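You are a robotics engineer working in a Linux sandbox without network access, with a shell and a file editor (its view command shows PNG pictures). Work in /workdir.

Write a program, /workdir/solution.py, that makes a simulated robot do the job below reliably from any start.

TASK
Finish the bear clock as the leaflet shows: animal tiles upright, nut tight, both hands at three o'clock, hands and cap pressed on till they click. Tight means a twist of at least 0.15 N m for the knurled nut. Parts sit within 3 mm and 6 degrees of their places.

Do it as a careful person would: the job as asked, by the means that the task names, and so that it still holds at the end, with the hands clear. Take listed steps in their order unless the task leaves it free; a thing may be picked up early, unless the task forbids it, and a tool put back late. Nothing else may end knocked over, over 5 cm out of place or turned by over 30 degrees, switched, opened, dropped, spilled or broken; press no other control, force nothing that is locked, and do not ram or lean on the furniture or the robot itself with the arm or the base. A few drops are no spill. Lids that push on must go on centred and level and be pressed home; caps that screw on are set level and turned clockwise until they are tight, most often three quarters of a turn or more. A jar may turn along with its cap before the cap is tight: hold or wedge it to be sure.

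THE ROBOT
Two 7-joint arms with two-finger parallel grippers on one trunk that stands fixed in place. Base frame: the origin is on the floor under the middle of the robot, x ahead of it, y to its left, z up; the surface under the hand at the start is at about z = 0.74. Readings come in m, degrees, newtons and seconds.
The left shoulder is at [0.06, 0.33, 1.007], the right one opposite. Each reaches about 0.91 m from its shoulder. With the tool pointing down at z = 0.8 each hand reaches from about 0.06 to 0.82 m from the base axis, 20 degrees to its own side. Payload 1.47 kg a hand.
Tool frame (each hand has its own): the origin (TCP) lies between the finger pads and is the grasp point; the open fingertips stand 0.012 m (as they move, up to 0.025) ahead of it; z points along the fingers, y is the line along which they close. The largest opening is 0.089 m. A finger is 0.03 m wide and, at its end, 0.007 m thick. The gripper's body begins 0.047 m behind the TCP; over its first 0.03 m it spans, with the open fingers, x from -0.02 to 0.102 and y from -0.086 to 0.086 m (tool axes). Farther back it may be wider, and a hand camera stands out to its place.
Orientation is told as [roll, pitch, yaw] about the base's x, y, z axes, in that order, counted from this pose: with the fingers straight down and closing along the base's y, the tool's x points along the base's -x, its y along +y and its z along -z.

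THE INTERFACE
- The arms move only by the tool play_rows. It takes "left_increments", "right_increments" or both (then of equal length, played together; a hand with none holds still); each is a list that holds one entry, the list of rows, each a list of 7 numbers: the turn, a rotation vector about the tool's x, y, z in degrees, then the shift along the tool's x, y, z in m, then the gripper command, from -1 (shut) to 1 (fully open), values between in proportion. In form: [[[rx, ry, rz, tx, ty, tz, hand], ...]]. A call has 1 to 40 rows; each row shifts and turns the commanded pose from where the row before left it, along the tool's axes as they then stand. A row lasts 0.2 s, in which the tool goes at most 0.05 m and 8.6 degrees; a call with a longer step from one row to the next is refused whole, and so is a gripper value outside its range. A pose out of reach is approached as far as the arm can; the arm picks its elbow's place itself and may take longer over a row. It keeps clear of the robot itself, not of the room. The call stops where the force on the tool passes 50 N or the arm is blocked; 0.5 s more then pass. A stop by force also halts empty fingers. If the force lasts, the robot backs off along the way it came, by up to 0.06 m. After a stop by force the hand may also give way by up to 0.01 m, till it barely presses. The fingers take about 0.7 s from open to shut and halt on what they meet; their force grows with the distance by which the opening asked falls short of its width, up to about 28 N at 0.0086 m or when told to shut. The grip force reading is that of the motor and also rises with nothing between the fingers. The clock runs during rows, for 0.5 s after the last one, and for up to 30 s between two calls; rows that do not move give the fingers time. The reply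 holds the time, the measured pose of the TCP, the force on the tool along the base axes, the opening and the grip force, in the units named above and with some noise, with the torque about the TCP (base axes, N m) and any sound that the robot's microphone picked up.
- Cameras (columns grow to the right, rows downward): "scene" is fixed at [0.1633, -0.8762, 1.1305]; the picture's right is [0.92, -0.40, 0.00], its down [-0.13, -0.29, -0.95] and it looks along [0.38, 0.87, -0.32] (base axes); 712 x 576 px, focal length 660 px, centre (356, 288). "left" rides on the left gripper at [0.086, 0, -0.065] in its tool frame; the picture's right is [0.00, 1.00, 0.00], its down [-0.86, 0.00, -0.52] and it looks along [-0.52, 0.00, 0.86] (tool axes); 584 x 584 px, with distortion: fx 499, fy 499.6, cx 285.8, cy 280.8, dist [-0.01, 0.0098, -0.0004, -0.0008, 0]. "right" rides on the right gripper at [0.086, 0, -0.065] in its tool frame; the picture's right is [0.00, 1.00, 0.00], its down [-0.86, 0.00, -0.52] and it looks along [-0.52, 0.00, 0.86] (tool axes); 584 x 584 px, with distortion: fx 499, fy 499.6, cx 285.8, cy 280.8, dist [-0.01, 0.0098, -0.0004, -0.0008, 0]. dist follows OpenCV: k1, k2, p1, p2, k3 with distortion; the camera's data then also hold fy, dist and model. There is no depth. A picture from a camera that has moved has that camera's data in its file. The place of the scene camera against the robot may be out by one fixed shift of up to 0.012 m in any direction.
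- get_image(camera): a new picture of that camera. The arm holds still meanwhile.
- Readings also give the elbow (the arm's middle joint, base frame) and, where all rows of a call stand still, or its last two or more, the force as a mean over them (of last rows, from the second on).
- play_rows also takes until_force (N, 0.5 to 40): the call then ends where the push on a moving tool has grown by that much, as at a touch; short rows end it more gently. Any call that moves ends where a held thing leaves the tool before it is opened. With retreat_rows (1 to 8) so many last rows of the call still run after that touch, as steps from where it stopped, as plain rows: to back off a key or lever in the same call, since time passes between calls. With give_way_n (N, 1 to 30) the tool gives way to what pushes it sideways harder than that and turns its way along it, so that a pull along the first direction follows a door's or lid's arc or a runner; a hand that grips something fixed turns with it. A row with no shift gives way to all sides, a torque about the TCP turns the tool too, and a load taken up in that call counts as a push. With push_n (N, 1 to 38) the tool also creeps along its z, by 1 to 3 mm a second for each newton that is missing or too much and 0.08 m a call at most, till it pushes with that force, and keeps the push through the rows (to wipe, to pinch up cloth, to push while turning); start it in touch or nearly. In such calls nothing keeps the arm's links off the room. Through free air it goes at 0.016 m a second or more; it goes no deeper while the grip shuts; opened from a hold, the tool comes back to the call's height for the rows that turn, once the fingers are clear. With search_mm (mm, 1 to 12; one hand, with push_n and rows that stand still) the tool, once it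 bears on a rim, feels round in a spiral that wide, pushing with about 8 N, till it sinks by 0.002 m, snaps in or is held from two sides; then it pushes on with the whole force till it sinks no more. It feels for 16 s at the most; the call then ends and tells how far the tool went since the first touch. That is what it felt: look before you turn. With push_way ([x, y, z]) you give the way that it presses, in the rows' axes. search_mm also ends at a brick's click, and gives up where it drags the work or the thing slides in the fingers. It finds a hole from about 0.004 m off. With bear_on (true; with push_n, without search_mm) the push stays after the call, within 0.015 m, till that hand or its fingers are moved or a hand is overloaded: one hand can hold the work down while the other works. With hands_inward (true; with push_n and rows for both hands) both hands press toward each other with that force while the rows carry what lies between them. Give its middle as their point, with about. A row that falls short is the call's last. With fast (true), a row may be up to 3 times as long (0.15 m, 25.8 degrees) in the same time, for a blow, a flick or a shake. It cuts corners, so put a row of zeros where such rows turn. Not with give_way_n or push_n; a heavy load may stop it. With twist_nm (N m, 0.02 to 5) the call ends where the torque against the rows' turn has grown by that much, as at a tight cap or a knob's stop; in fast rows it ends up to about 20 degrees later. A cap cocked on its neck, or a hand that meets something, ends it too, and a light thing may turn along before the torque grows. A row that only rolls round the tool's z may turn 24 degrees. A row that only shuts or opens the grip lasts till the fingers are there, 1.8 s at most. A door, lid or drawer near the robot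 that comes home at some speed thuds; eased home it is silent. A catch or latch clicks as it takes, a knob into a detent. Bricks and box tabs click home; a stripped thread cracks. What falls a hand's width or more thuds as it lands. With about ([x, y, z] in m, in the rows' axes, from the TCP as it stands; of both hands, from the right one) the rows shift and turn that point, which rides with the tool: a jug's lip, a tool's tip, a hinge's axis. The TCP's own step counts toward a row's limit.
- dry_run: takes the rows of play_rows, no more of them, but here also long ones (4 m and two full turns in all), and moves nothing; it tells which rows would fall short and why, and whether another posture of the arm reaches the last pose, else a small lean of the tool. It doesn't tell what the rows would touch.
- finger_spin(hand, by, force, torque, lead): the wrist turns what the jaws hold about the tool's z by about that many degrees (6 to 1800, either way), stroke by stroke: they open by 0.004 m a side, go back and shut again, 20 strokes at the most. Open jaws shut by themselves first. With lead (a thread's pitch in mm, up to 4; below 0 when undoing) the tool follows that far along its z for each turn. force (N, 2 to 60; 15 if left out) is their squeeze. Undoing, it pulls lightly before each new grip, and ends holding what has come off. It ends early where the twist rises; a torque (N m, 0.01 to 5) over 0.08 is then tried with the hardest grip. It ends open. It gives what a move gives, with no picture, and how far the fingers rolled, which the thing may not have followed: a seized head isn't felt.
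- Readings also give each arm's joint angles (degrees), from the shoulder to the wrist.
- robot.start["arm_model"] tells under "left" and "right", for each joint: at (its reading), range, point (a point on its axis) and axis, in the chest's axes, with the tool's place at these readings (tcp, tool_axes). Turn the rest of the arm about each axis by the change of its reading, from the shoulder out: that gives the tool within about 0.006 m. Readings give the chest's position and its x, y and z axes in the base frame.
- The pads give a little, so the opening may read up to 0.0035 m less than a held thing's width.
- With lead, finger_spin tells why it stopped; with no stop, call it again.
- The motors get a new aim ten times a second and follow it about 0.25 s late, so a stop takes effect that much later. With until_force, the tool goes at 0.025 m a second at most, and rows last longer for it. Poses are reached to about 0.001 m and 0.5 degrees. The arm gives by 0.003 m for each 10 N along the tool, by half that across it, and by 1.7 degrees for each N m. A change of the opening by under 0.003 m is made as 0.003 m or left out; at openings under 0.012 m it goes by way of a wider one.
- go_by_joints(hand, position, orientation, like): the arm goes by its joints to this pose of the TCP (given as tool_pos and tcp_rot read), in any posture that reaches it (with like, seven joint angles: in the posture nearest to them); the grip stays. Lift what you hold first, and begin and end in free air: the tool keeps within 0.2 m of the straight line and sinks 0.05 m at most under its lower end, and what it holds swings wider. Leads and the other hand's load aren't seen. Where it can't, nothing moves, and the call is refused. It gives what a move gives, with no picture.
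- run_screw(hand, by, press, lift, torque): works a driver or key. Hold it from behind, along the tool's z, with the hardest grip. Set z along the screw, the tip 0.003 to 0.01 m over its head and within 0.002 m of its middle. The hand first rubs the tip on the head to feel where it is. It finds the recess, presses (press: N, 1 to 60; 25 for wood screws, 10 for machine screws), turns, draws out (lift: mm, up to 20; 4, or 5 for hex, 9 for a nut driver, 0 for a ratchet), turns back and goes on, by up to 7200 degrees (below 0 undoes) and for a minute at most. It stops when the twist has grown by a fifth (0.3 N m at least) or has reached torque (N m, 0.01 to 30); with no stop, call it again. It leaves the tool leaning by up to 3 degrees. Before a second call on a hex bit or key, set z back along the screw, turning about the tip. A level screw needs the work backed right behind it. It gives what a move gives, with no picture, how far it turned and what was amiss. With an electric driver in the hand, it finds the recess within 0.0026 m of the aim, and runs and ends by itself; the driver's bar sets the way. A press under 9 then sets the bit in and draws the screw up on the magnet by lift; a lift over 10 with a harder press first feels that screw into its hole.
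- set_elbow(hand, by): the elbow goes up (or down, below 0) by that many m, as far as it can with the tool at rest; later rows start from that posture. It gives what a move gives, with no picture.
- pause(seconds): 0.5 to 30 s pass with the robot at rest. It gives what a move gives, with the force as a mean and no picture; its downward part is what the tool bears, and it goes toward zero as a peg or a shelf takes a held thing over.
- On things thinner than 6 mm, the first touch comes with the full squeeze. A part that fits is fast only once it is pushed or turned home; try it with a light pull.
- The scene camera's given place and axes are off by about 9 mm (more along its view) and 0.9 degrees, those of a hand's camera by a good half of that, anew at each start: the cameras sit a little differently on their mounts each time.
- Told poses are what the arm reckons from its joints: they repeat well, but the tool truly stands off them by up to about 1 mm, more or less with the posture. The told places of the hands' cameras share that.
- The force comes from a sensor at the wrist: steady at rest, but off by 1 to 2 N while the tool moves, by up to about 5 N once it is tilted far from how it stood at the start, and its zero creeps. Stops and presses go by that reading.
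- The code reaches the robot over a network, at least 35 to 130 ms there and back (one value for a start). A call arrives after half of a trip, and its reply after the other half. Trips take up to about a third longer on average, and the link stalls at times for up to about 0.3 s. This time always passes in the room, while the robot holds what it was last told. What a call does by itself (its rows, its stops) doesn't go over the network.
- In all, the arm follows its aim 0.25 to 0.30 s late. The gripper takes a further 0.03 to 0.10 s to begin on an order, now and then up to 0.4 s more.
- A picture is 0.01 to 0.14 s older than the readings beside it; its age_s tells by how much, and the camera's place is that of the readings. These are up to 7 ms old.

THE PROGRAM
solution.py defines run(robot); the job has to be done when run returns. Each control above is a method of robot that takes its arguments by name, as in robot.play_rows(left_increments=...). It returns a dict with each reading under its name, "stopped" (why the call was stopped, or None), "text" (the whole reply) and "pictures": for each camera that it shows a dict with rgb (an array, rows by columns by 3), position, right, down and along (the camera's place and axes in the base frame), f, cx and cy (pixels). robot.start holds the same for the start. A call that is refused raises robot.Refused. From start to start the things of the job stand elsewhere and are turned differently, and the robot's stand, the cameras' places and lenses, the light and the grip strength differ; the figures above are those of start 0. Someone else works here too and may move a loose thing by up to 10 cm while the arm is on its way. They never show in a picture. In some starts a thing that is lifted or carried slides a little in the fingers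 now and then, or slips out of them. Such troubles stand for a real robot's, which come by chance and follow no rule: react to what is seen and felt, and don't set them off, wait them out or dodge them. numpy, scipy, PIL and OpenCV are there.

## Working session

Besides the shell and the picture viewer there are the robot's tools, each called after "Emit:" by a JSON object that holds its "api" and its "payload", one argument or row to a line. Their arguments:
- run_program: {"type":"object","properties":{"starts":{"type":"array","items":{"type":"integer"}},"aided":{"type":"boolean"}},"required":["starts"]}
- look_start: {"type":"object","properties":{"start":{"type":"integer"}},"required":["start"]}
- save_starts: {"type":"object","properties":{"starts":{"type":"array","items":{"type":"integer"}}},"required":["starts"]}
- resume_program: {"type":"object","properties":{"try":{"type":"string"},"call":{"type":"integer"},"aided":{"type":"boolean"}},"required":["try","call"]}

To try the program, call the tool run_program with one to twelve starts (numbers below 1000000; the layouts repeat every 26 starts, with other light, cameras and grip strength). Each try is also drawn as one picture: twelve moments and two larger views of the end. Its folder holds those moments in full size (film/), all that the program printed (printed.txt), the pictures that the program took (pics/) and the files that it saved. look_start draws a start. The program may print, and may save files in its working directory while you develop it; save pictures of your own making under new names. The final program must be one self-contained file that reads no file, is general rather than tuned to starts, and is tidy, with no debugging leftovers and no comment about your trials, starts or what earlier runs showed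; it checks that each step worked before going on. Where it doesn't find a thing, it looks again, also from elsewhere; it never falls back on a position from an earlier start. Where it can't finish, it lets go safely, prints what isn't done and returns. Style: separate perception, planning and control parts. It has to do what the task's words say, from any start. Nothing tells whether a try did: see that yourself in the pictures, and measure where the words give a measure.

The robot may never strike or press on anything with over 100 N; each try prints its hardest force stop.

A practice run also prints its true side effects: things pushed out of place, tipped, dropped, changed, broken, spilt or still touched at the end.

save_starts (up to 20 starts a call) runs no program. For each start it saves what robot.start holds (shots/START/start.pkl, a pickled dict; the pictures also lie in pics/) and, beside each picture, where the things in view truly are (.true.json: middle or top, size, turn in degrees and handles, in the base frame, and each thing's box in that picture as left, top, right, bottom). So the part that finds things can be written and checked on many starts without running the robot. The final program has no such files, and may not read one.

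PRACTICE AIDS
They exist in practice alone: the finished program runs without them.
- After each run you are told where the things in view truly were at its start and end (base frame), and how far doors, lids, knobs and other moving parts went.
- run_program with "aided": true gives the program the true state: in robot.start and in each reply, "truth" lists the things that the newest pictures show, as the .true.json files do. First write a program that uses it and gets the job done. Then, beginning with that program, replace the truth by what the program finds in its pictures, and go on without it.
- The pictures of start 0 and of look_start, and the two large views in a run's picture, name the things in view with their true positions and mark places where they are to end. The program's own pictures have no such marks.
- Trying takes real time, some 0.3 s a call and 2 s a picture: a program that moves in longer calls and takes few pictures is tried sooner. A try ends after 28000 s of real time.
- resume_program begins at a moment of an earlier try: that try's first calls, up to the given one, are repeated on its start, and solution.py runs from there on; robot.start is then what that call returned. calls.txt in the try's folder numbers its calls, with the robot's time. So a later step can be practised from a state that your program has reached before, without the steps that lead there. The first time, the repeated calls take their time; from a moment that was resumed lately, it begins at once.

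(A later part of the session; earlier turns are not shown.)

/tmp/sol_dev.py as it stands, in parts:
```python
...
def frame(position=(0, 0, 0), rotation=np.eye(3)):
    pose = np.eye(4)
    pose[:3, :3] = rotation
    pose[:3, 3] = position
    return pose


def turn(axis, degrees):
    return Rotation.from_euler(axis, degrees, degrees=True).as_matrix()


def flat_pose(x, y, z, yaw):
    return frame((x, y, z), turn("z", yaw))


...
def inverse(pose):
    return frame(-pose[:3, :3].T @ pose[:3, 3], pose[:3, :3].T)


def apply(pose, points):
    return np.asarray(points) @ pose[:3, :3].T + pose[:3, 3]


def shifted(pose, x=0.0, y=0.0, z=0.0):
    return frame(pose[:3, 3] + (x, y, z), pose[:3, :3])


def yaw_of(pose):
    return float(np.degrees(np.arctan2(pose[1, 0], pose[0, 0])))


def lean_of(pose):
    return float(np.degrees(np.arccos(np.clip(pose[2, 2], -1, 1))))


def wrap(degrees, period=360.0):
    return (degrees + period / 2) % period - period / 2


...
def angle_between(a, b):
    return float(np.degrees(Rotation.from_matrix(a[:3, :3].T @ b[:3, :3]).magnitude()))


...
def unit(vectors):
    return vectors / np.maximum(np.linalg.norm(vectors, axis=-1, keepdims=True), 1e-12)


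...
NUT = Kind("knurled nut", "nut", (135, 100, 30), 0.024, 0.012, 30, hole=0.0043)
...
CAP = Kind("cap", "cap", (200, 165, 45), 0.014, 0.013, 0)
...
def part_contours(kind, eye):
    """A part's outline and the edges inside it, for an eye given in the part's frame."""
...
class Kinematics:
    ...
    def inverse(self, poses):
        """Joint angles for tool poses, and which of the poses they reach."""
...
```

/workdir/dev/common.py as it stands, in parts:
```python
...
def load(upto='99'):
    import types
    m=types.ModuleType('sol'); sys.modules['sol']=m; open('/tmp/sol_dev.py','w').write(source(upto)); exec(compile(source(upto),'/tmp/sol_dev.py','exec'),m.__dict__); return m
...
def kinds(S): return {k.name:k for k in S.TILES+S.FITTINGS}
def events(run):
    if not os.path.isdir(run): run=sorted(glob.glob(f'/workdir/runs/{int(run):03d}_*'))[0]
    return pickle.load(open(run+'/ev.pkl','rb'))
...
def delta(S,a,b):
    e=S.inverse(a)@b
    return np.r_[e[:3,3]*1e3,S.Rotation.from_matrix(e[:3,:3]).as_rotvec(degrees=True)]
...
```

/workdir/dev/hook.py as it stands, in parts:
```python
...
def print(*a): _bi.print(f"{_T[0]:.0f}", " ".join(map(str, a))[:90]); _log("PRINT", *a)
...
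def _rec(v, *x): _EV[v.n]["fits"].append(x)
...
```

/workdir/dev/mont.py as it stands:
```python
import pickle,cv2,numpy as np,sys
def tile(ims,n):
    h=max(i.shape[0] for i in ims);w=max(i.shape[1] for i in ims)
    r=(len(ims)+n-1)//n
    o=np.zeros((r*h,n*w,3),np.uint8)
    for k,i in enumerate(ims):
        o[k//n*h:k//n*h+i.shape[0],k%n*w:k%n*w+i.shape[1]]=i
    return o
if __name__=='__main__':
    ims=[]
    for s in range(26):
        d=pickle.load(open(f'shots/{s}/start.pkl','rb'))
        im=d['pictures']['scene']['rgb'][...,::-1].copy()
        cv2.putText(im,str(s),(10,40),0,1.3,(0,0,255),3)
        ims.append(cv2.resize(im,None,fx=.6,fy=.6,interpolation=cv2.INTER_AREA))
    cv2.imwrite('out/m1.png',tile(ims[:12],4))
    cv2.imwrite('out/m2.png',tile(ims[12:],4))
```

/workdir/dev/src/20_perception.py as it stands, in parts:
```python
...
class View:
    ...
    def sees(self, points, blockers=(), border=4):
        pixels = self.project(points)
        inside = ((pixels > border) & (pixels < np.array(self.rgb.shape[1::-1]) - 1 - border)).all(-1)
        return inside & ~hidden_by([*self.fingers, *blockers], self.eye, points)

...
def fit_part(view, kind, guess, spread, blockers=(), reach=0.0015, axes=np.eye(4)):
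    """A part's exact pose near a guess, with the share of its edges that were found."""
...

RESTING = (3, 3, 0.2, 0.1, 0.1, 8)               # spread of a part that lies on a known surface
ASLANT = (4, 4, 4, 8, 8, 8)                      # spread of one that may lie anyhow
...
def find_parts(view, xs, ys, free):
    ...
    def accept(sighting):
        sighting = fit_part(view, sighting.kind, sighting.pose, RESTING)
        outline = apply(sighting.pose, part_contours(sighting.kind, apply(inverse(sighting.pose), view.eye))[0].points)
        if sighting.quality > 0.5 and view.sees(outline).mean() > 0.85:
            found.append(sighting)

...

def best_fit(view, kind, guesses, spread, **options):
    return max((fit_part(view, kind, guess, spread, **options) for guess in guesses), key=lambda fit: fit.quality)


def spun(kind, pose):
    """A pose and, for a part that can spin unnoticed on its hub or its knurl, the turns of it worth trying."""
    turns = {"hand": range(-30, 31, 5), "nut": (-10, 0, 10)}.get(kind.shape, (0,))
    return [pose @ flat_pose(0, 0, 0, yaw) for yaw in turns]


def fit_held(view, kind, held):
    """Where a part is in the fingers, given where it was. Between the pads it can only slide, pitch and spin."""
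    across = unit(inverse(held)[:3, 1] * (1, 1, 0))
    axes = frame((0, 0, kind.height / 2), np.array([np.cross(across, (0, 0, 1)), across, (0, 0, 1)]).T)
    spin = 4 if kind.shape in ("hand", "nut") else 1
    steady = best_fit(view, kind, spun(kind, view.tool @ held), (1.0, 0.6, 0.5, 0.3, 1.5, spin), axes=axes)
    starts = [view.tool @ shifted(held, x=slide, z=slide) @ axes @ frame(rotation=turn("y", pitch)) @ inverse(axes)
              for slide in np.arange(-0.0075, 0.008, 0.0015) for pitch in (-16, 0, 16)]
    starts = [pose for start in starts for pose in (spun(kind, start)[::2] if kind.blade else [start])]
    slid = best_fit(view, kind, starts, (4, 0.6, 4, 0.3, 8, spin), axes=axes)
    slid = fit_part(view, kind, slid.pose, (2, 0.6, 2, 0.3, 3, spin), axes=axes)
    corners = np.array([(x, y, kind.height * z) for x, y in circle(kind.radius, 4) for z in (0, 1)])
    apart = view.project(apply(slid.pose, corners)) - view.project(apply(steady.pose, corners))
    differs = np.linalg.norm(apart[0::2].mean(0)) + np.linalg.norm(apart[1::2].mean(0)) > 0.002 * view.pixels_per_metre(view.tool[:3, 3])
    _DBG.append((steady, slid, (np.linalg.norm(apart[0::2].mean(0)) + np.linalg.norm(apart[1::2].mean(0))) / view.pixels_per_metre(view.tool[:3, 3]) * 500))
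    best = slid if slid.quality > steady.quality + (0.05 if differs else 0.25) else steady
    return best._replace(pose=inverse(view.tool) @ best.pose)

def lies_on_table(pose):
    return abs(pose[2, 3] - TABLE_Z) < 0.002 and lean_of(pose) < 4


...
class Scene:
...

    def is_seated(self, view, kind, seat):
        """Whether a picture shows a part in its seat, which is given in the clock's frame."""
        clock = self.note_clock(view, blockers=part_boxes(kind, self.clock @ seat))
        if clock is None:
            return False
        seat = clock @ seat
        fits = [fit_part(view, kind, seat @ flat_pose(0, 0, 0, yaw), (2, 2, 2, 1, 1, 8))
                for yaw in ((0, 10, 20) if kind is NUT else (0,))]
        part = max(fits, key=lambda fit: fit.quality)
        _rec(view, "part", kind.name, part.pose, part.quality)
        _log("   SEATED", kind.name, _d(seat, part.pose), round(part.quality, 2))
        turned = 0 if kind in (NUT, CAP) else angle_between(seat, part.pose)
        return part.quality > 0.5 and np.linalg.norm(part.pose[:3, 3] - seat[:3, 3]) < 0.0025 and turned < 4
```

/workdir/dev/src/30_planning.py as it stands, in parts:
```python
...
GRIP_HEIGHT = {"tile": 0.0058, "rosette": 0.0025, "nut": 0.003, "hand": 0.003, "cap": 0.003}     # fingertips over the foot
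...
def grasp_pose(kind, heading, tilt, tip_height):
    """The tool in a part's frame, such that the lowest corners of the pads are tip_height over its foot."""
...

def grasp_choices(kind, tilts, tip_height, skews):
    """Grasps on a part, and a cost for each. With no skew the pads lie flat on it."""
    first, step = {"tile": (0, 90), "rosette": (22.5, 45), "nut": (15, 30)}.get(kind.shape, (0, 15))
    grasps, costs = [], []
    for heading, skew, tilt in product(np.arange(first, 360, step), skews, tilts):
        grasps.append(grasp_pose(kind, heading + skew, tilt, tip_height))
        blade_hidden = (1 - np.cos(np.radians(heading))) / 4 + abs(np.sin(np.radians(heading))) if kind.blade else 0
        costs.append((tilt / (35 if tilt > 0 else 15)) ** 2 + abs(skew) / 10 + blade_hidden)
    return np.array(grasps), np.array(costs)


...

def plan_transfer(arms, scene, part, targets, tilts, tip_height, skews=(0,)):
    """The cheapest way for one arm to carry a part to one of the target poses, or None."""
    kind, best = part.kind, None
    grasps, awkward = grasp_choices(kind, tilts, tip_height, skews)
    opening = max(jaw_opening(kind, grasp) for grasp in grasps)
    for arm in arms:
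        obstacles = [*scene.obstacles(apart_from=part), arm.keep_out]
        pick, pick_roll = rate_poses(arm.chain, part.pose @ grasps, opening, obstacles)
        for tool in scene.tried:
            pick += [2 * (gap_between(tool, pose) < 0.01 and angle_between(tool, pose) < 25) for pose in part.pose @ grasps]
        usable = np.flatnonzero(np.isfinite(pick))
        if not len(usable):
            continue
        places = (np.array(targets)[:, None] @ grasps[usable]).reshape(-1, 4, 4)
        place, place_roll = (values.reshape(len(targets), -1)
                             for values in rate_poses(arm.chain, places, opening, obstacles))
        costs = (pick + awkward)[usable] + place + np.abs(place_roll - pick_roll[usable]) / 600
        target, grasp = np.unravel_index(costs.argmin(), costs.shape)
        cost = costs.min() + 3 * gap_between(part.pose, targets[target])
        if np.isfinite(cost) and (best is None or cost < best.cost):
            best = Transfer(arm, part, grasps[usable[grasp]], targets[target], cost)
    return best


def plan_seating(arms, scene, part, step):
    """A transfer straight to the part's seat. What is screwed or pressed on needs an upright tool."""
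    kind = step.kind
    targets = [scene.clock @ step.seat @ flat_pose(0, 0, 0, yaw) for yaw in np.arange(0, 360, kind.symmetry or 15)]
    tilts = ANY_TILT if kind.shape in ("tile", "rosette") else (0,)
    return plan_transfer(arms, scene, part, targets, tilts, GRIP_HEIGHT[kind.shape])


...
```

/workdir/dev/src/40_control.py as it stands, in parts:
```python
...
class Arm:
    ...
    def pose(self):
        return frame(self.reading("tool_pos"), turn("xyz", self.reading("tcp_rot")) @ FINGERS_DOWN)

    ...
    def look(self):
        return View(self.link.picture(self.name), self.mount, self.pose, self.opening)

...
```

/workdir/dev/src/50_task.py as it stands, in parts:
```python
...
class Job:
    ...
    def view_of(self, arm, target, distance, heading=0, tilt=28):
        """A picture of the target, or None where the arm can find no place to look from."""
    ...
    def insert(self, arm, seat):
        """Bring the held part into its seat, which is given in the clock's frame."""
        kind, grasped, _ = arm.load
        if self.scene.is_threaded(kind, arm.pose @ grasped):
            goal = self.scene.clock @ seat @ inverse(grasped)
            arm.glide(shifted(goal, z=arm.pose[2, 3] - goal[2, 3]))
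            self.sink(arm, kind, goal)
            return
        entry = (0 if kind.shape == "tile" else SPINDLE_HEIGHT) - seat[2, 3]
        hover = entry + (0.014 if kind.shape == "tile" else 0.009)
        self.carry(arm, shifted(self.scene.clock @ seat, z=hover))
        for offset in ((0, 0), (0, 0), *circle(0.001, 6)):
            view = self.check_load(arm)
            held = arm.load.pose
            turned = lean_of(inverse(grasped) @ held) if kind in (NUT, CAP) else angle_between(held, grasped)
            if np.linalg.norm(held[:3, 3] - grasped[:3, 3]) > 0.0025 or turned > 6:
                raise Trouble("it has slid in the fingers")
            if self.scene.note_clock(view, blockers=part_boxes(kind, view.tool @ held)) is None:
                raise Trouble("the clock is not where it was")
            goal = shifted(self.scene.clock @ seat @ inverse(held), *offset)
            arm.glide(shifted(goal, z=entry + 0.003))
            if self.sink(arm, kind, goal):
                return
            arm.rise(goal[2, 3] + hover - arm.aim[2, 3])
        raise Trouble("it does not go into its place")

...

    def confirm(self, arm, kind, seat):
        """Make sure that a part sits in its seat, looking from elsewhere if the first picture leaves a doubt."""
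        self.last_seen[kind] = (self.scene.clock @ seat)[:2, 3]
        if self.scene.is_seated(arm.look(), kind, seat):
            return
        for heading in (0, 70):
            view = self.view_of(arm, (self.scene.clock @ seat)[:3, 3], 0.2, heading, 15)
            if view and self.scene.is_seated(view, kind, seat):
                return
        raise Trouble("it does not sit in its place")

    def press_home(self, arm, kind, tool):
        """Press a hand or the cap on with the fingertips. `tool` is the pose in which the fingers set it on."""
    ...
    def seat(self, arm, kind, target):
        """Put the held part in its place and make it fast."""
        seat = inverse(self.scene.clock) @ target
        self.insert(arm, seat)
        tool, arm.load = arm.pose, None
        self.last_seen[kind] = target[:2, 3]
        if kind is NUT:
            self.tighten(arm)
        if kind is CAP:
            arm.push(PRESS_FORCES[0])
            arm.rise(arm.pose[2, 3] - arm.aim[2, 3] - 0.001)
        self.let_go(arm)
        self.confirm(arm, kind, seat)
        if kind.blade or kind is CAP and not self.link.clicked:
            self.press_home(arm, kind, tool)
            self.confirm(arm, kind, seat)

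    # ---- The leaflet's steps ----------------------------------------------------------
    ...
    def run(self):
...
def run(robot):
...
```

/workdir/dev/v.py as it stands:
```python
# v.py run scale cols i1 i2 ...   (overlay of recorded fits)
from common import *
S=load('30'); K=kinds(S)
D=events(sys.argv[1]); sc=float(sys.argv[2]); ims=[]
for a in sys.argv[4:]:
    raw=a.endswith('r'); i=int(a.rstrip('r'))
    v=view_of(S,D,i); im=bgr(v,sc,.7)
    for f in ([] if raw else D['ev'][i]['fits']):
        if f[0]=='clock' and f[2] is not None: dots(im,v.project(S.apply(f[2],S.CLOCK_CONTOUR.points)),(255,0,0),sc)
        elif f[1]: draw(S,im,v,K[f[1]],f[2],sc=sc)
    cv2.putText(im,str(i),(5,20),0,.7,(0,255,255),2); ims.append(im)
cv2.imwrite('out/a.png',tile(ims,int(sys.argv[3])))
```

```bash
cd /workdir; python - <<'EOF'
P='dev/src/20_perception.py'
s=open(P).read()
a=s.index('def spun'); b=s.index('def lies_on_table')
s=s[:a]+'''def spun(kind, pose):
    """A pose and, for a part that can spin on its hub or its knurl, the turns of it that are worth a try."""
    turns = {"hand": range(-60, 61, 6), "nut": (-10, 0, 10)}.get(kind.shape, (0,))
    return [pose @ flat_pose(0, 0, 0, yaw) for yaw in turns]


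def fit_held(view, kind, held):
    """Where a part is in the fingers, given where it was. Between the pads it can only slide, pitch and spin."""
    across = unit(inverse(held)[:3, 1] * (1, 1, 0))
    axes = frame((0, 0, kind.height / 2), np.array([np.cross(across, (0, 0, 1)), across, (0, 0, 1)]).T)
    spin = 4 if kind.shape in ("hand", "nut") else 1
    best = best_fit(view, kind, spun(kind, view.tool @ held), (1.0, 0.6, 0.5, 0.3, 1.5, spin), axes=axes)
    if best.quality < 0.75:
        starts = [view.tool @ shifted(held, x=slide, z=slide) @ axes @ frame(rotation=turn("y", pitch)) @ inverse(axes)
                  for slide in np.arange(-0.0075, 0.008, 0.0015) for pitch in (-16, 0, 16)]
        slid = best_fit(view, kind, starts, (4, 0.6, 4, 0.3, 8, spin), axes=axes)
        slid = best_fit(view, kind, spun(kind, slid.pose), (2, 0.6, 2, 0.3, 3, spin), axes=axes)
        best = slid if slid.quality > best.quality + 0.25 else best
    return best._replace(pose=inverse(view.tool) @ best.pose)


'''+s[b:]
old=s[s.index('        fits = [fit_part(view, kind, seat @ flat_pose'):s.index('        _rec(view, "part", kind.name, part.pose')]
s=s.replace(old,'''        part = best_fit(view, kind, spun(kind, seat), (2, 2, 2, 1, 1, 8))
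''')
s=s.replace('return part.quality > 0.5 and np.linalg.norm(part.pose[:3, 3] - seat[:3, 3]) < 0.0025 and turned < 4','''sure = part.quality > (0.65 if kind.blade else 0.5)
        return sure and np.linalg.norm(part.pose[:3, 3] - seat[:3, 3]) < 0.0025 and turned < 4''')
open(P,'w').write(s)
EOF
grep -B9 -A8 "picture 82 " runs/015_start11/log.txt | sed 's/pose-aim.*//; s/Mz [-0-9.]* //' | cut -c1-150;  grep -h "SEATED \(short\|long\)" runs/01[256]*/log.txt | awk '{print $NF}' | sort -n | head -12 | xargs; python dev/v.py runs/015_start11 0.8 3 81 82 83r
```

```text
 597.5 #292 r play_r 1  [ 320.4 -339.7 1030.7] F [0.2, -0.2, -0.2] w 0.0268 J [ -2 -44   0 143   0  81  -2]  
 600.1 #293 l go_by_   [ 320.3  340.1 1030. ] F [-0.5, -1.1, -0.3] w 0.04 J [ -2 -44   0 143   0  81  -2]  
 602.1 #294 r go_by_   [ 545.7 -378.1  811.9] F [0.2, 0.1, -0.8] w 0.0268 J [ -6  17   0 124   0  40  25]  
 602.1 #295 picture 81 right 
 602.1    parts 1.1s ['short 545.7 -377.1 151 q0.96']
 604.4 #296 r play_r 2  [ 546.1 -377.2  786. ] F [0.6, -0.1, -0.1] w 0.0268 J [ -6  20   1 124   0  36  24]  
 605.8 #297 r play_r 4 {'until_force': 5} [ 546.2 -377.2  768.2] F [0.4, -0.1, -0.4] w 0.0268 J [ -6  22   0 124   0  34  24]  
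 606.9 #298 r play_r 1  [ 546.2 -377.2  768.3] F [0.4, -0.1, -0.3] w 0.0159 J [ -6  22   0 124   0  34  24]  
 613.1 #299 r play_r 27  [582.2  58.  854.9] F [0.5, -0.2, -0.3] w 0.0159 J [ 19  45  27  75 -21  65 -42]  
 613.1 #300 picture 82 right 
 613.1    held short hand [ 0.84 -0.46  0.34 -0.05  0.03 -0.52] q0.95 0.3s
 613.1    clock [1.09 0.4  0.03 0.01 0.03 0.43]
 614.7 #301 r play_r 2  [584.   59.2 848.9] F [0.0, 0.2, -0.1] w 0.0159 J [ 19  46  27  75 -21  64 -43]  
 617.7 #302 r play_r 15 {'until_force': 4} [583.7  59.1 830.1] F [-0.1, -0.5, -0.4] w 0.0159 J [ 19  47  26  76 -22  62 -42]  stopped in row 12 (right
 617.7    SHORT short hand 10.1 off [ -0.21   0.35 -10.11  -0.15  -0.07  -0.05] M [0.02 0.08 0.01]
 618.7 #303 r play_r 2  [582.8  59.4 855.4] F [0.2, 0.0, -0.2] w 0.0159 J [ 19  45  27  74 -21  65 -43]  
 618.7 #304 picture 83 right 
 618.7    held short hand [ 0.26  0.32 -0.2  -0.04  0.15 -0.03] q0.98 0.3s
0.53 0.79 0.8 0.83 0.83 0.83 0.83 0.84 0.84 0.84 0.86 0.86
```

View /workdir/out/a.png

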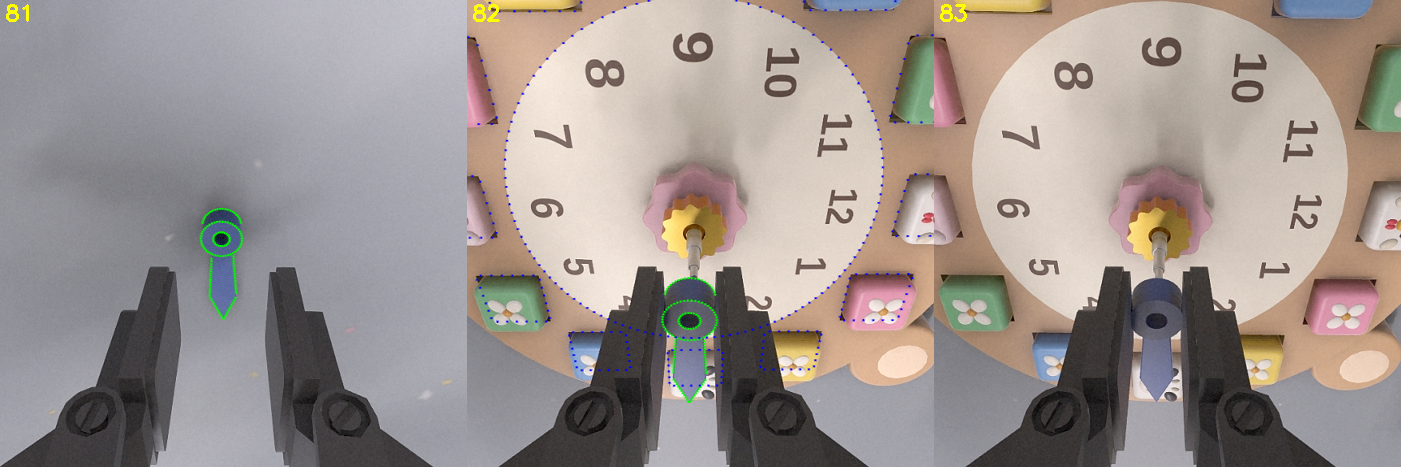

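```bash
cd /workdir; python - <<'EOF'
def sub(path, old, new, count=1):
    s=open(path).read(); assert old in s, (path, old); open(path,'w').write(s.replace(old,new,count))
P='dev/src/20_perception.py'
s=open(P).read()
a=s.index('def best_fit'); b=s.index('def spun')
s=s[:a]+s[b:]
s=s.replace('''RESTING = (''','''def share_in_sight(view, part):
    outline, _ = part_contours(part.kind, apply(inverse(part.pose), view.eye))
    return view.sees(apply(part.pose, outline.points)).mean()


def best_fit(view, kind, guesses, spread, **options):
    """Of the fits from several guesses, the one that most edges speak for."""
    fits = [fit_part(view, kind, guess, spread, **options) for guess in guesses]
    return max(fits, key=lambda fit: fit.quality * (0.3 + share_in_sight(view, fit)))


RESTING = (''',1)
open(P,'w').write(s)
sub(P,'''        outline = apply(sighting.pose, part_contours(sighting.kind, apply(inverse(sighting.pose), view.eye))[0].points)
        if sighting.quality > 0.5 and view.sees(outline).mean() > 0.85:''','''        if sighting.quality > 0.5 and share_in_sight(view, sighting) > 0.85:''')
sub(P,'''sure = part.quality > (0.65 if kind.blade else 0.5)''','''sure = part.quality > (0.65 if kind.blade else 0.5) and share_in_sight(view, part) > 0.75''')
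T='dev/src/50_task.py'
sub(T,'''            turned = lean_of(inverse(grasped) @ held) if kind in (NUT, CAP) else angle_between(held, grasped)
            if np.linalg.norm(held[:3, 3] - grasped[:3, 3]) > 0.0025 or turned > 6:
''','''            slide = inverse(grasped) @ held
            if np.linalg.norm(slide[:3, 3]) > 0.0025 or lean_of(slide) > 6 or kind.blade and abs(yaw_of(slide)) > 15:
''')
EOF
cat > dev/t20.py <<'EOF'
from common import *
from multiprocessing import Pool
S=load('30'); K=kinds(S); S._rec=S._log=lambda *a:0; S._d=lambda *a:0
def job(run):
    D=events(run); out=[]
    for i,e in enumerate(D['ev']):
        for f in e['fits']:
            if f[0]=='held':
                v=view_of(S,D,i); r=S.fit_held(v,K[f[1]],f[4])
                out.append((run[5:],i,f[1][:9],'H',delta(S,f[4],r.pose),r.quality,S.share_in_sight(v,r._replace(pose=v.tool@r.pose))))
            if f[0]=='part' and len(e['fits'])<=3 and e['fits'][0][0]=='clock':
                v=view_of(S,D,i); k=K[f[1]]; r=S.best_fit(v,k,S.spun(k,f[2]),(2,2,2,1,1,8))
                out.append((run[5:],i,f[1][:9],'S',delta(S,f[2],r.pose),r.quality,S.share_in_sight(v,r)))
    return out
if __name__=='__main__':
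    R=sum(Pool(8).map(job,sorted(glob.glob('runs/01[2568]_*'))),[])
    np.set_printoptions(precision=1)
    for t in 'HS': print(t,'q pct',np.percentile([r[-2] for r in R if r[3]==t],[0,1,5,25,50])*100,'sight',np.percentile([r[-1] for r in R if r[3]==t],[0,1,5,25,50])*100)
    for r in R:
        if ('knur' not in r[2] and 'cap' not in r[2] and abs(r[4][3:]).max()>4) or np.linalg.norm(r[4][:3])>2.5 or r[3]=='S' and (r[-1]<.8 or r[-2]<.65): print(*r[:5],'q %.2f sight %.2f'%r[5:])
EOF
OMP_NUM_THREADS=1 OPENBLAS_NUM_THREADS=1 python dev/t20.py | cut -c1-120
```

```text
H q pct [56.8 60.3 64.  78.  88.2] sight [32.7 41.7 43.1 44.4 48.6]
S q pct [52.8 72.3 77.8 85.5 88.8] sight [ 60.6  99.3 100.  100.  100. ]
012_start3 15 rosette H [-0.2  0.7  4.3  1.  -0.3  0.1] q 0.94 sight 0.71
015_start10 19 knurled n H [-0.   0.3 -3.8  0.2  0.   0.3] q 0.99 sight 0.65
015_start11 60 blue flow H [ 0.3 -0.7 -3.   1.3 -0.   0.2] q 0.85 sight 0.49
015_start3 30 piglet ti H [ 0.6  0.3 -3.8 -0.1 -2.  -0.3] q 0.69 sight 0.49
015_start6 35 pink flow H [-1.3 -0.1 -0.7 -0.1  5.3 -0.2] q 0.67 sight 0.51
015_start9 76 short han H [-0.4 -0.3  0.1 -0.2  0.5 -5.3] q 0.97 sight 0.72
016_start0 19 long hand H [ -0.1   0.9   0.2   0.1   0.1 -31.7] q 0.60 sight 0.83
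016_start0 20 long hand S [-0.7  0.5  1.5  0.1  0.1  0.1] q 0.53 sight 0.61
016_start0 21 long hand S [  0.   -0.    0.1  -0.2  -0.4 -29.7] q 0.55 sight 1.00
018_start14 80 short han H [-0.3 -1.4 -0.2 -0.1  0.9 12.6] q 0.94 sight 0.85
018_start14 81 short han S [-0.4 -0.  -0.5 -0.   0.1 12.1] q 0.87 sight 1.00
018_start14 82 short han S [-0.   0.1  0.6 -0.3 -0.1 10. ] q 0.88 sight 1.00
018_start14 83 short han S [-0.5 -0.  -0.6  0.   0.3 14.5] q 0.87 sight 1.00
018_start14 84 short han S [-0.   0.   0.4 -0.4 -0.1  9.3] q 0.85 sight 1.00
018_start14 85 short han S [-0.  -0.   0.1  0.1  0.  11.6] q 0.82 sight 1.00
018_start14 90 short han S [-0.6  0.  -0.7  0.1  0.2 13.6] q 0.89 sight 1.00
018_start14 91 short han S [-0.1 -0.2 -0.5 -0.2  0.2 13.8] q 0.79 sight 1.00
018_start14 92 short han S [ 0.  -0.1  0.1 -0.3 -0.5 11.5] q 0.82 sight 1.00
018_start14 96 short han S [-0.5  0.  -0.7  0.1  0.2 14.2] q 0.87 sight 1.00
018_start14 97 short han S [-0.1 -0.2 -0.5 -0.4  0.3 15.2] q 0.82 sight 1.00
018_start14 98 short han S [ 0.   0.   0.5 -0.3 -0.6 11.5] q 0.78 sight 1.00
018_start14 102 short han S [-0.6  0.  -0.9  0.1  0.2 12.9] q 0.85 sight 1.00
018_start14 103 short han S [-0.1 -0.2 -0.5 -0.4  0.2 15.5] q 0.82 sight 1.00
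018_start14 104 short han S [-0.   0.   0.5 -0.4 -0.5 11.2] q 0.86 sight 1.00
018_start14 108 short han S [-0.5 -0.  -0.7 -0.   0.2 12.9] q 0.84 sight 1.00
018_start14 109 short han S [-0.   0.   0.4 -0.3 -0.2  9.6] q 0.84 sight 1.00
018_start14 110 short han S [ 0.   0.  -0.1  0.1  0.  11.7] q 0.88 sight 1.00
018_start14 111 short han S [-0.5 -0.  -0.6  0.   0.2 14. ] q 0.90 sight 1.00
018_start14 112 short han S [-0.   0.   0.5 -0.4 -0.2  9.5] q 0.86 sight 1.00
018_start14 113 short han S [-0.  -0.   0.1  0.   0.  11.7] q 0.85 sight 1.00
```

```bash
cd /workdir; python dev/v.py runs/016_start0 0.8 4 18 19 20 21; grep "PLAN long" runs/016_start0/log.txt
```

```text
  94.1 PLAN long hand True ('right', array([ 600.59, -335.83]), 'tilt', 0, 'cost', np.float64(2.32)) 0.1s
```

View /workdir/out/a.png

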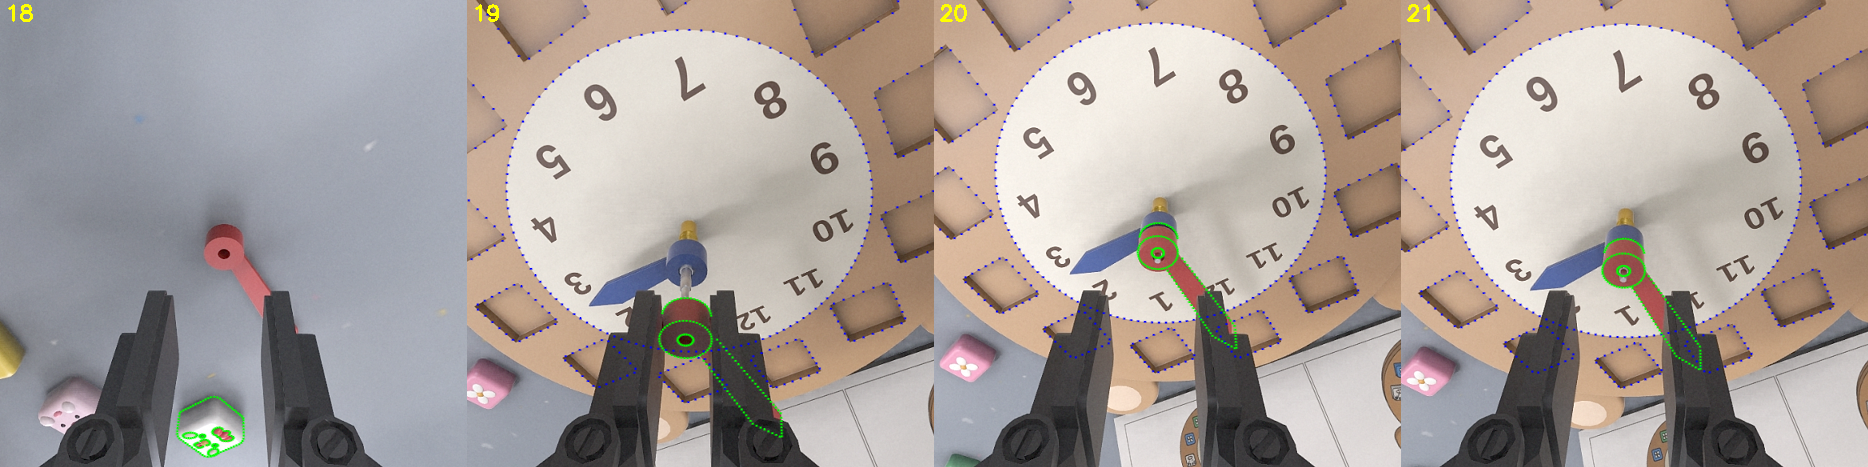

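```bash
cd /workdir; python - <<'EOF'
def sub(path, old, new, count=1):
    s=open(path).read(); assert old in s, (path, old); open(path,'w').write(s.replace(old,new,count))
P='dev/src/20_perception.py'; L='dev/src/30_planning.py'; T='dev/src/50_task.py'
sub(P,'key=lambda fit: fit.quality * (0.3 + share_in_sight(view, fit))','key=lambda fit: (fit.quality - 0.55) * (0.3 + share_in_sight(view, fit))')
sub(P,'def is_seated(self, view, kind, seat):','def is_seated(self, view, kind, seat, degrees):')
sub(P,'< 0.0025 and turned < 4','< 0.0025 and turned < degrees')
sub(T,'def confirm(self, arm, kind, seat):','def confirm(self, arm, kind, seat, degrees=5):')
sub(T,'is_seated(arm.look(), kind, seat)','is_seated(arm.look(), kind, seat, degrees)')
sub(T,'is_seated(view, kind, seat)','is_seated(view, kind, seat, degrees)')
sub(T,'''        self.confirm(arm, kind, seat)
        if kind.blade or kind is CAP and not self.link.clicked:
            self.press_home(arm, kind, tool)
            self.confirm(arm, kind, seat)
''','''        if kind.shape in ("hand", "cap") and not self.link.clicked:
            self.confirm(arm, kind, seat, degrees=2.5)                   # once it has clicked it cannot be turned
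            self.press_home(arm, kind, tool)
        self.confirm(arm, kind, seat)
''')
sub(L,'def grasp_choices(kind, tilts, tip_height, skews):','def grasp_choices(kind, tilts, tip_height, skews, blade_in_sight):')
sub(L,'''        grasps.append(grasp_pose(kind, heading + skew, tilt, tip_height))
''','''        if blade_in_sight and 45 < abs(wrap(heading)) < 180:
            continue
        grasps.append(grasp_pose(kind, heading + skew, tilt, tip_height))
''')
sub(L,'tip_height, skews=(0,)):','tip_height, skews=(0,), blade_in_sight=False):')
sub(L,'grasp_choices(kind, tilts, tip_height, skews)\n    opening','grasp_choices(kind, tilts, tip_height, skews, blade_in_sight)\n    opening')
sub(L,'tilts, GRIP_HEIGHT[kind.shape])','tilts, GRIP_HEIGHT[kind.shape], blade_in_sight=bool(kind.blade))')
EOF
cat dev/t13.py; OMP_NUM_THREADS=1 OPENBLAS_NUM_THREADS=1 python dev/t20.py | grep -v 018_start14 | cut -c1-120
```

```text
from common import *
S=load('30')
SC=pickle.load(open('out/scenes.pkl','rb'))
class A: pass
def hd(T): 
    return round(np.degrees(np.arctan2(-T[0,1]*-1,-T[1,1]))) , round(np.degrees(np.arcsin(T[2,0])))
for s in (range(26) if len(sys.argv)<2 else map(int,sys.argv[1:])):
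    d=SC[s]; arms=[]
    for h in('left','right'):
        a=A(); a.name=h; a.chain=S.Kinematics(d['model'][h],S.frame(d['chest'][0],np.array(d['chest'][1]).T)); a.keep_out=S.rest_space(-1 if h=='left' else 1); arms.append(a)
    L=d['leaflet'] if s not in(14,17) else d['clock']@S.flat_pose(.185,.07,-.03,0)
    sc=S.Scene(d['clock'],L,[S.Sighting(getattr(S,n),p,1) for n,p in d['parts']])
    out=[];t=time.time()
    for st in S.LEAFLET_STEPS:
        if not any(p.kind is st.kind for p in sc.loose): continue
        txt=st.kind.name[:4]+':'
        for k in range(3):
            plan,final=S.plan_step(arms,sc,st)
            if plan is None: txt+='FAIL%s'%[p.pose[:2,3] for p in sc.loose if p.kind is st.kind]; sc.loose.remove([p for p in sc.loose if p.kind is st.kind][0]) if 0 else 0; break
            txt+=f'{plan.arm.name[0]}{hd(plan.grasp)[1]}'+(f'({plan.cost:.1f})' if plan.cost>2.5 else '')
            sc.loose=[p for p in sc.loose if p is not plan.part]
            load_=S.apply(S.inverse(plan.grasp),S.at_height(S.circle(st.kind.radius,8),0))
            r=S.plan_route(plan.arm.chain,S.shifted(plan.part.pose@plan.grasp,z=S.HOVER),S.shifted(plan.target@plan.grasp,z=.055 if final and st.kind.shape!='tile' else .02),st.kind.width,sc.obstacles(),load_)
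            if r is None: txt+='NOROUTE'
            if final: sc.done.append(st); break
            sc.loose.append(plan.part._replace(pose=plan.target)); txt+='>'
        out.append(txt)
    print(s,f'{time.time()-t:.0f}s',' '.join(out),flush=True)
H q pct [56.8 60.4 64.5 78.1 88.6] sight [29.  41.7 43.1 44.4 48.6]
S q pct [52.8 73.2 78.1 85.5 88.8] sight [ 57.8  98.1 100.  100.  100. ]
012_start3 15 rosette H [-0.2  0.7  4.3  1.  -0.3  0.1] q 0.94 sight 0.71
015_start10 19 knurled n H [-0.   0.3 -3.8  0.2  0.   0.3] q 0.99 sight 0.65
015_start11 60 blue flow H [ 0.3 -0.7 -3.   1.3 -0.   0.2] q 0.85 sight 0.49
015_start3 30 piglet ti H [ 0.6  0.3 -3.8 -0.1 -2.  -0.3] q 0.69 sight 0.49
015_start6 35 pink flow H [-1.3 -0.1 -0.7 -0.1  5.3 -0.2] q 0.67 sight 0.51
015_start9 76 short han H [-0.4 -0.3  0.1 -0.2  0.5 -5.3] q 0.97 sight 0.72
016_start0 20 long hand S [-0.7  0.5  1.5  0.1  0.1  0.1] q 0.53 sight 0.61
016_start0 21 long hand S [ 0.  -0.  -0.  -0.1 -0.1  0.1] q 0.79 sight 0.58
```

```bash
cd /workdir && ls dev dev/src && wc -l dev/src/*.py && cat dev/build.py && cat dev/t13.py
```

```text
dev:
build.py
cam.py
common.py
e1.py
e2.py
e3.py
e4.py
e5.py
e6.py
h.py
hook.py
kin0.py
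lib0.py
m.py
model0.py
mont.py
show.py
src
src_bak1
stats.py
t1.py
t10.py
t11.py
t12.py
t13.py
t14.py
t15.py
t16.py
t17.py
t18.py
t19.py
t2.py
t20.py
t21.py
t22.py
t23.py
t2b.py
t3.py
t4.py
t5.py
t6.py
t7.py
t8.py
t9.py
v.py
x1.py
x2.py
x3.py

dev/src:
00_head.py
10_models.py
20_perception.py
30_planning.py
40_control.py
50_task.py
  155 dev/src/00_head.py
  255 dev/src/10_models.py
  571 dev/src/20_perception.py
  307 dev/src/30_planning.py
  130 dev/src/40_control.py
  318 dev/src/50_task.py
 1736 total
import sys; sys.path.insert(0,'/workdir/dev')
from common import source
s=source()
if 'final' not in sys.argv[1:]:
    for f in sys.argv[1:]: s+='\n'+open(f).read()
    s+=open('/workdir/dev/hook.py').read()
open('/workdir/solution.py','w').write(s); compile(s,'s','exec'); print(len(s.splitlines()),'lines')
from common import *
S=load('30')
SC=pickle.load(open('out/scenes.pkl','rb'))
class A: pass
def hd(T): 
    return round(np.degrees(np.arctan2(-T[0,1]*-1,-T[1,1]))) , round(np.degrees(np.arcsin(T[2,0])))
for s in (range(26) if len(sys.argv)<2 else map(int,sys.argv[1:])):
    d=SC[s]; arms=[]
    for h in('left','right'):
        a=A(); a.name=h; a.chain=S.Kinematics(d['model'][h],S.frame(d['chest'][0],np.array(d['chest'][1]).T)); a.keep_out=S.rest_space(-1 if h=='left' else 1); arms.append(a)
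    L=d['leaflet'] if s not in(14,17) else d['clock']@S.flat_pose(.185,.07,-.03,0)
    sc=S.Scene(d['clock'],L,[S.Sighting(getattr(S,n),p,1) for n,p in d['parts']])
    out=[];t=time.time()
    for st in S.LEAFLET_STEPS:
        if not any(p.kind is st.kind for p in sc.loose): continue
        txt=st.kind.name[:4]+':'
        for k in range(3):
            plan,final=S.plan_step(arms,sc,st)
            if plan is None: txt+='FAIL%s'%[p.pose[:2,3] for p in sc.loose if p.kind is st.kind]; sc.loose.remove([p for p in sc.loose if p.kind is st.kind][0]) if 0 else 0; break
            txt+=f'{plan.arm.name[0]}{hd(plan.grasp)[1]}'+(f'({plan.cost:.1f})' if plan.cost>2.5 else '')
            sc.loose=[p for p in sc.loose if p is not plan.part]
            load_=S.apply(S.inverse(plan.grasp),S.at_height(S.circle(st.kind.radius,8),0))
            r=S.plan_route(plan.arm.chain,S.shifted(plan.part.pose@plan.grasp,z=S.HOVER),S.shifted(plan.target@plan.grasp,z=.055 if final and st.kind.shape!='tile' else .02),st.kind.width,sc.obstacles(),load_)
            if r is None: txt+='NOROUTE'
            if final: sc.done.append(st); break
            sc.loose.append(plan.part._replace(pose=plan.target)); txt+='>'
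        out.append(txt)
    print(s,f'{time.time()-t:.0f}s',' '.join(out),flush=True)
```

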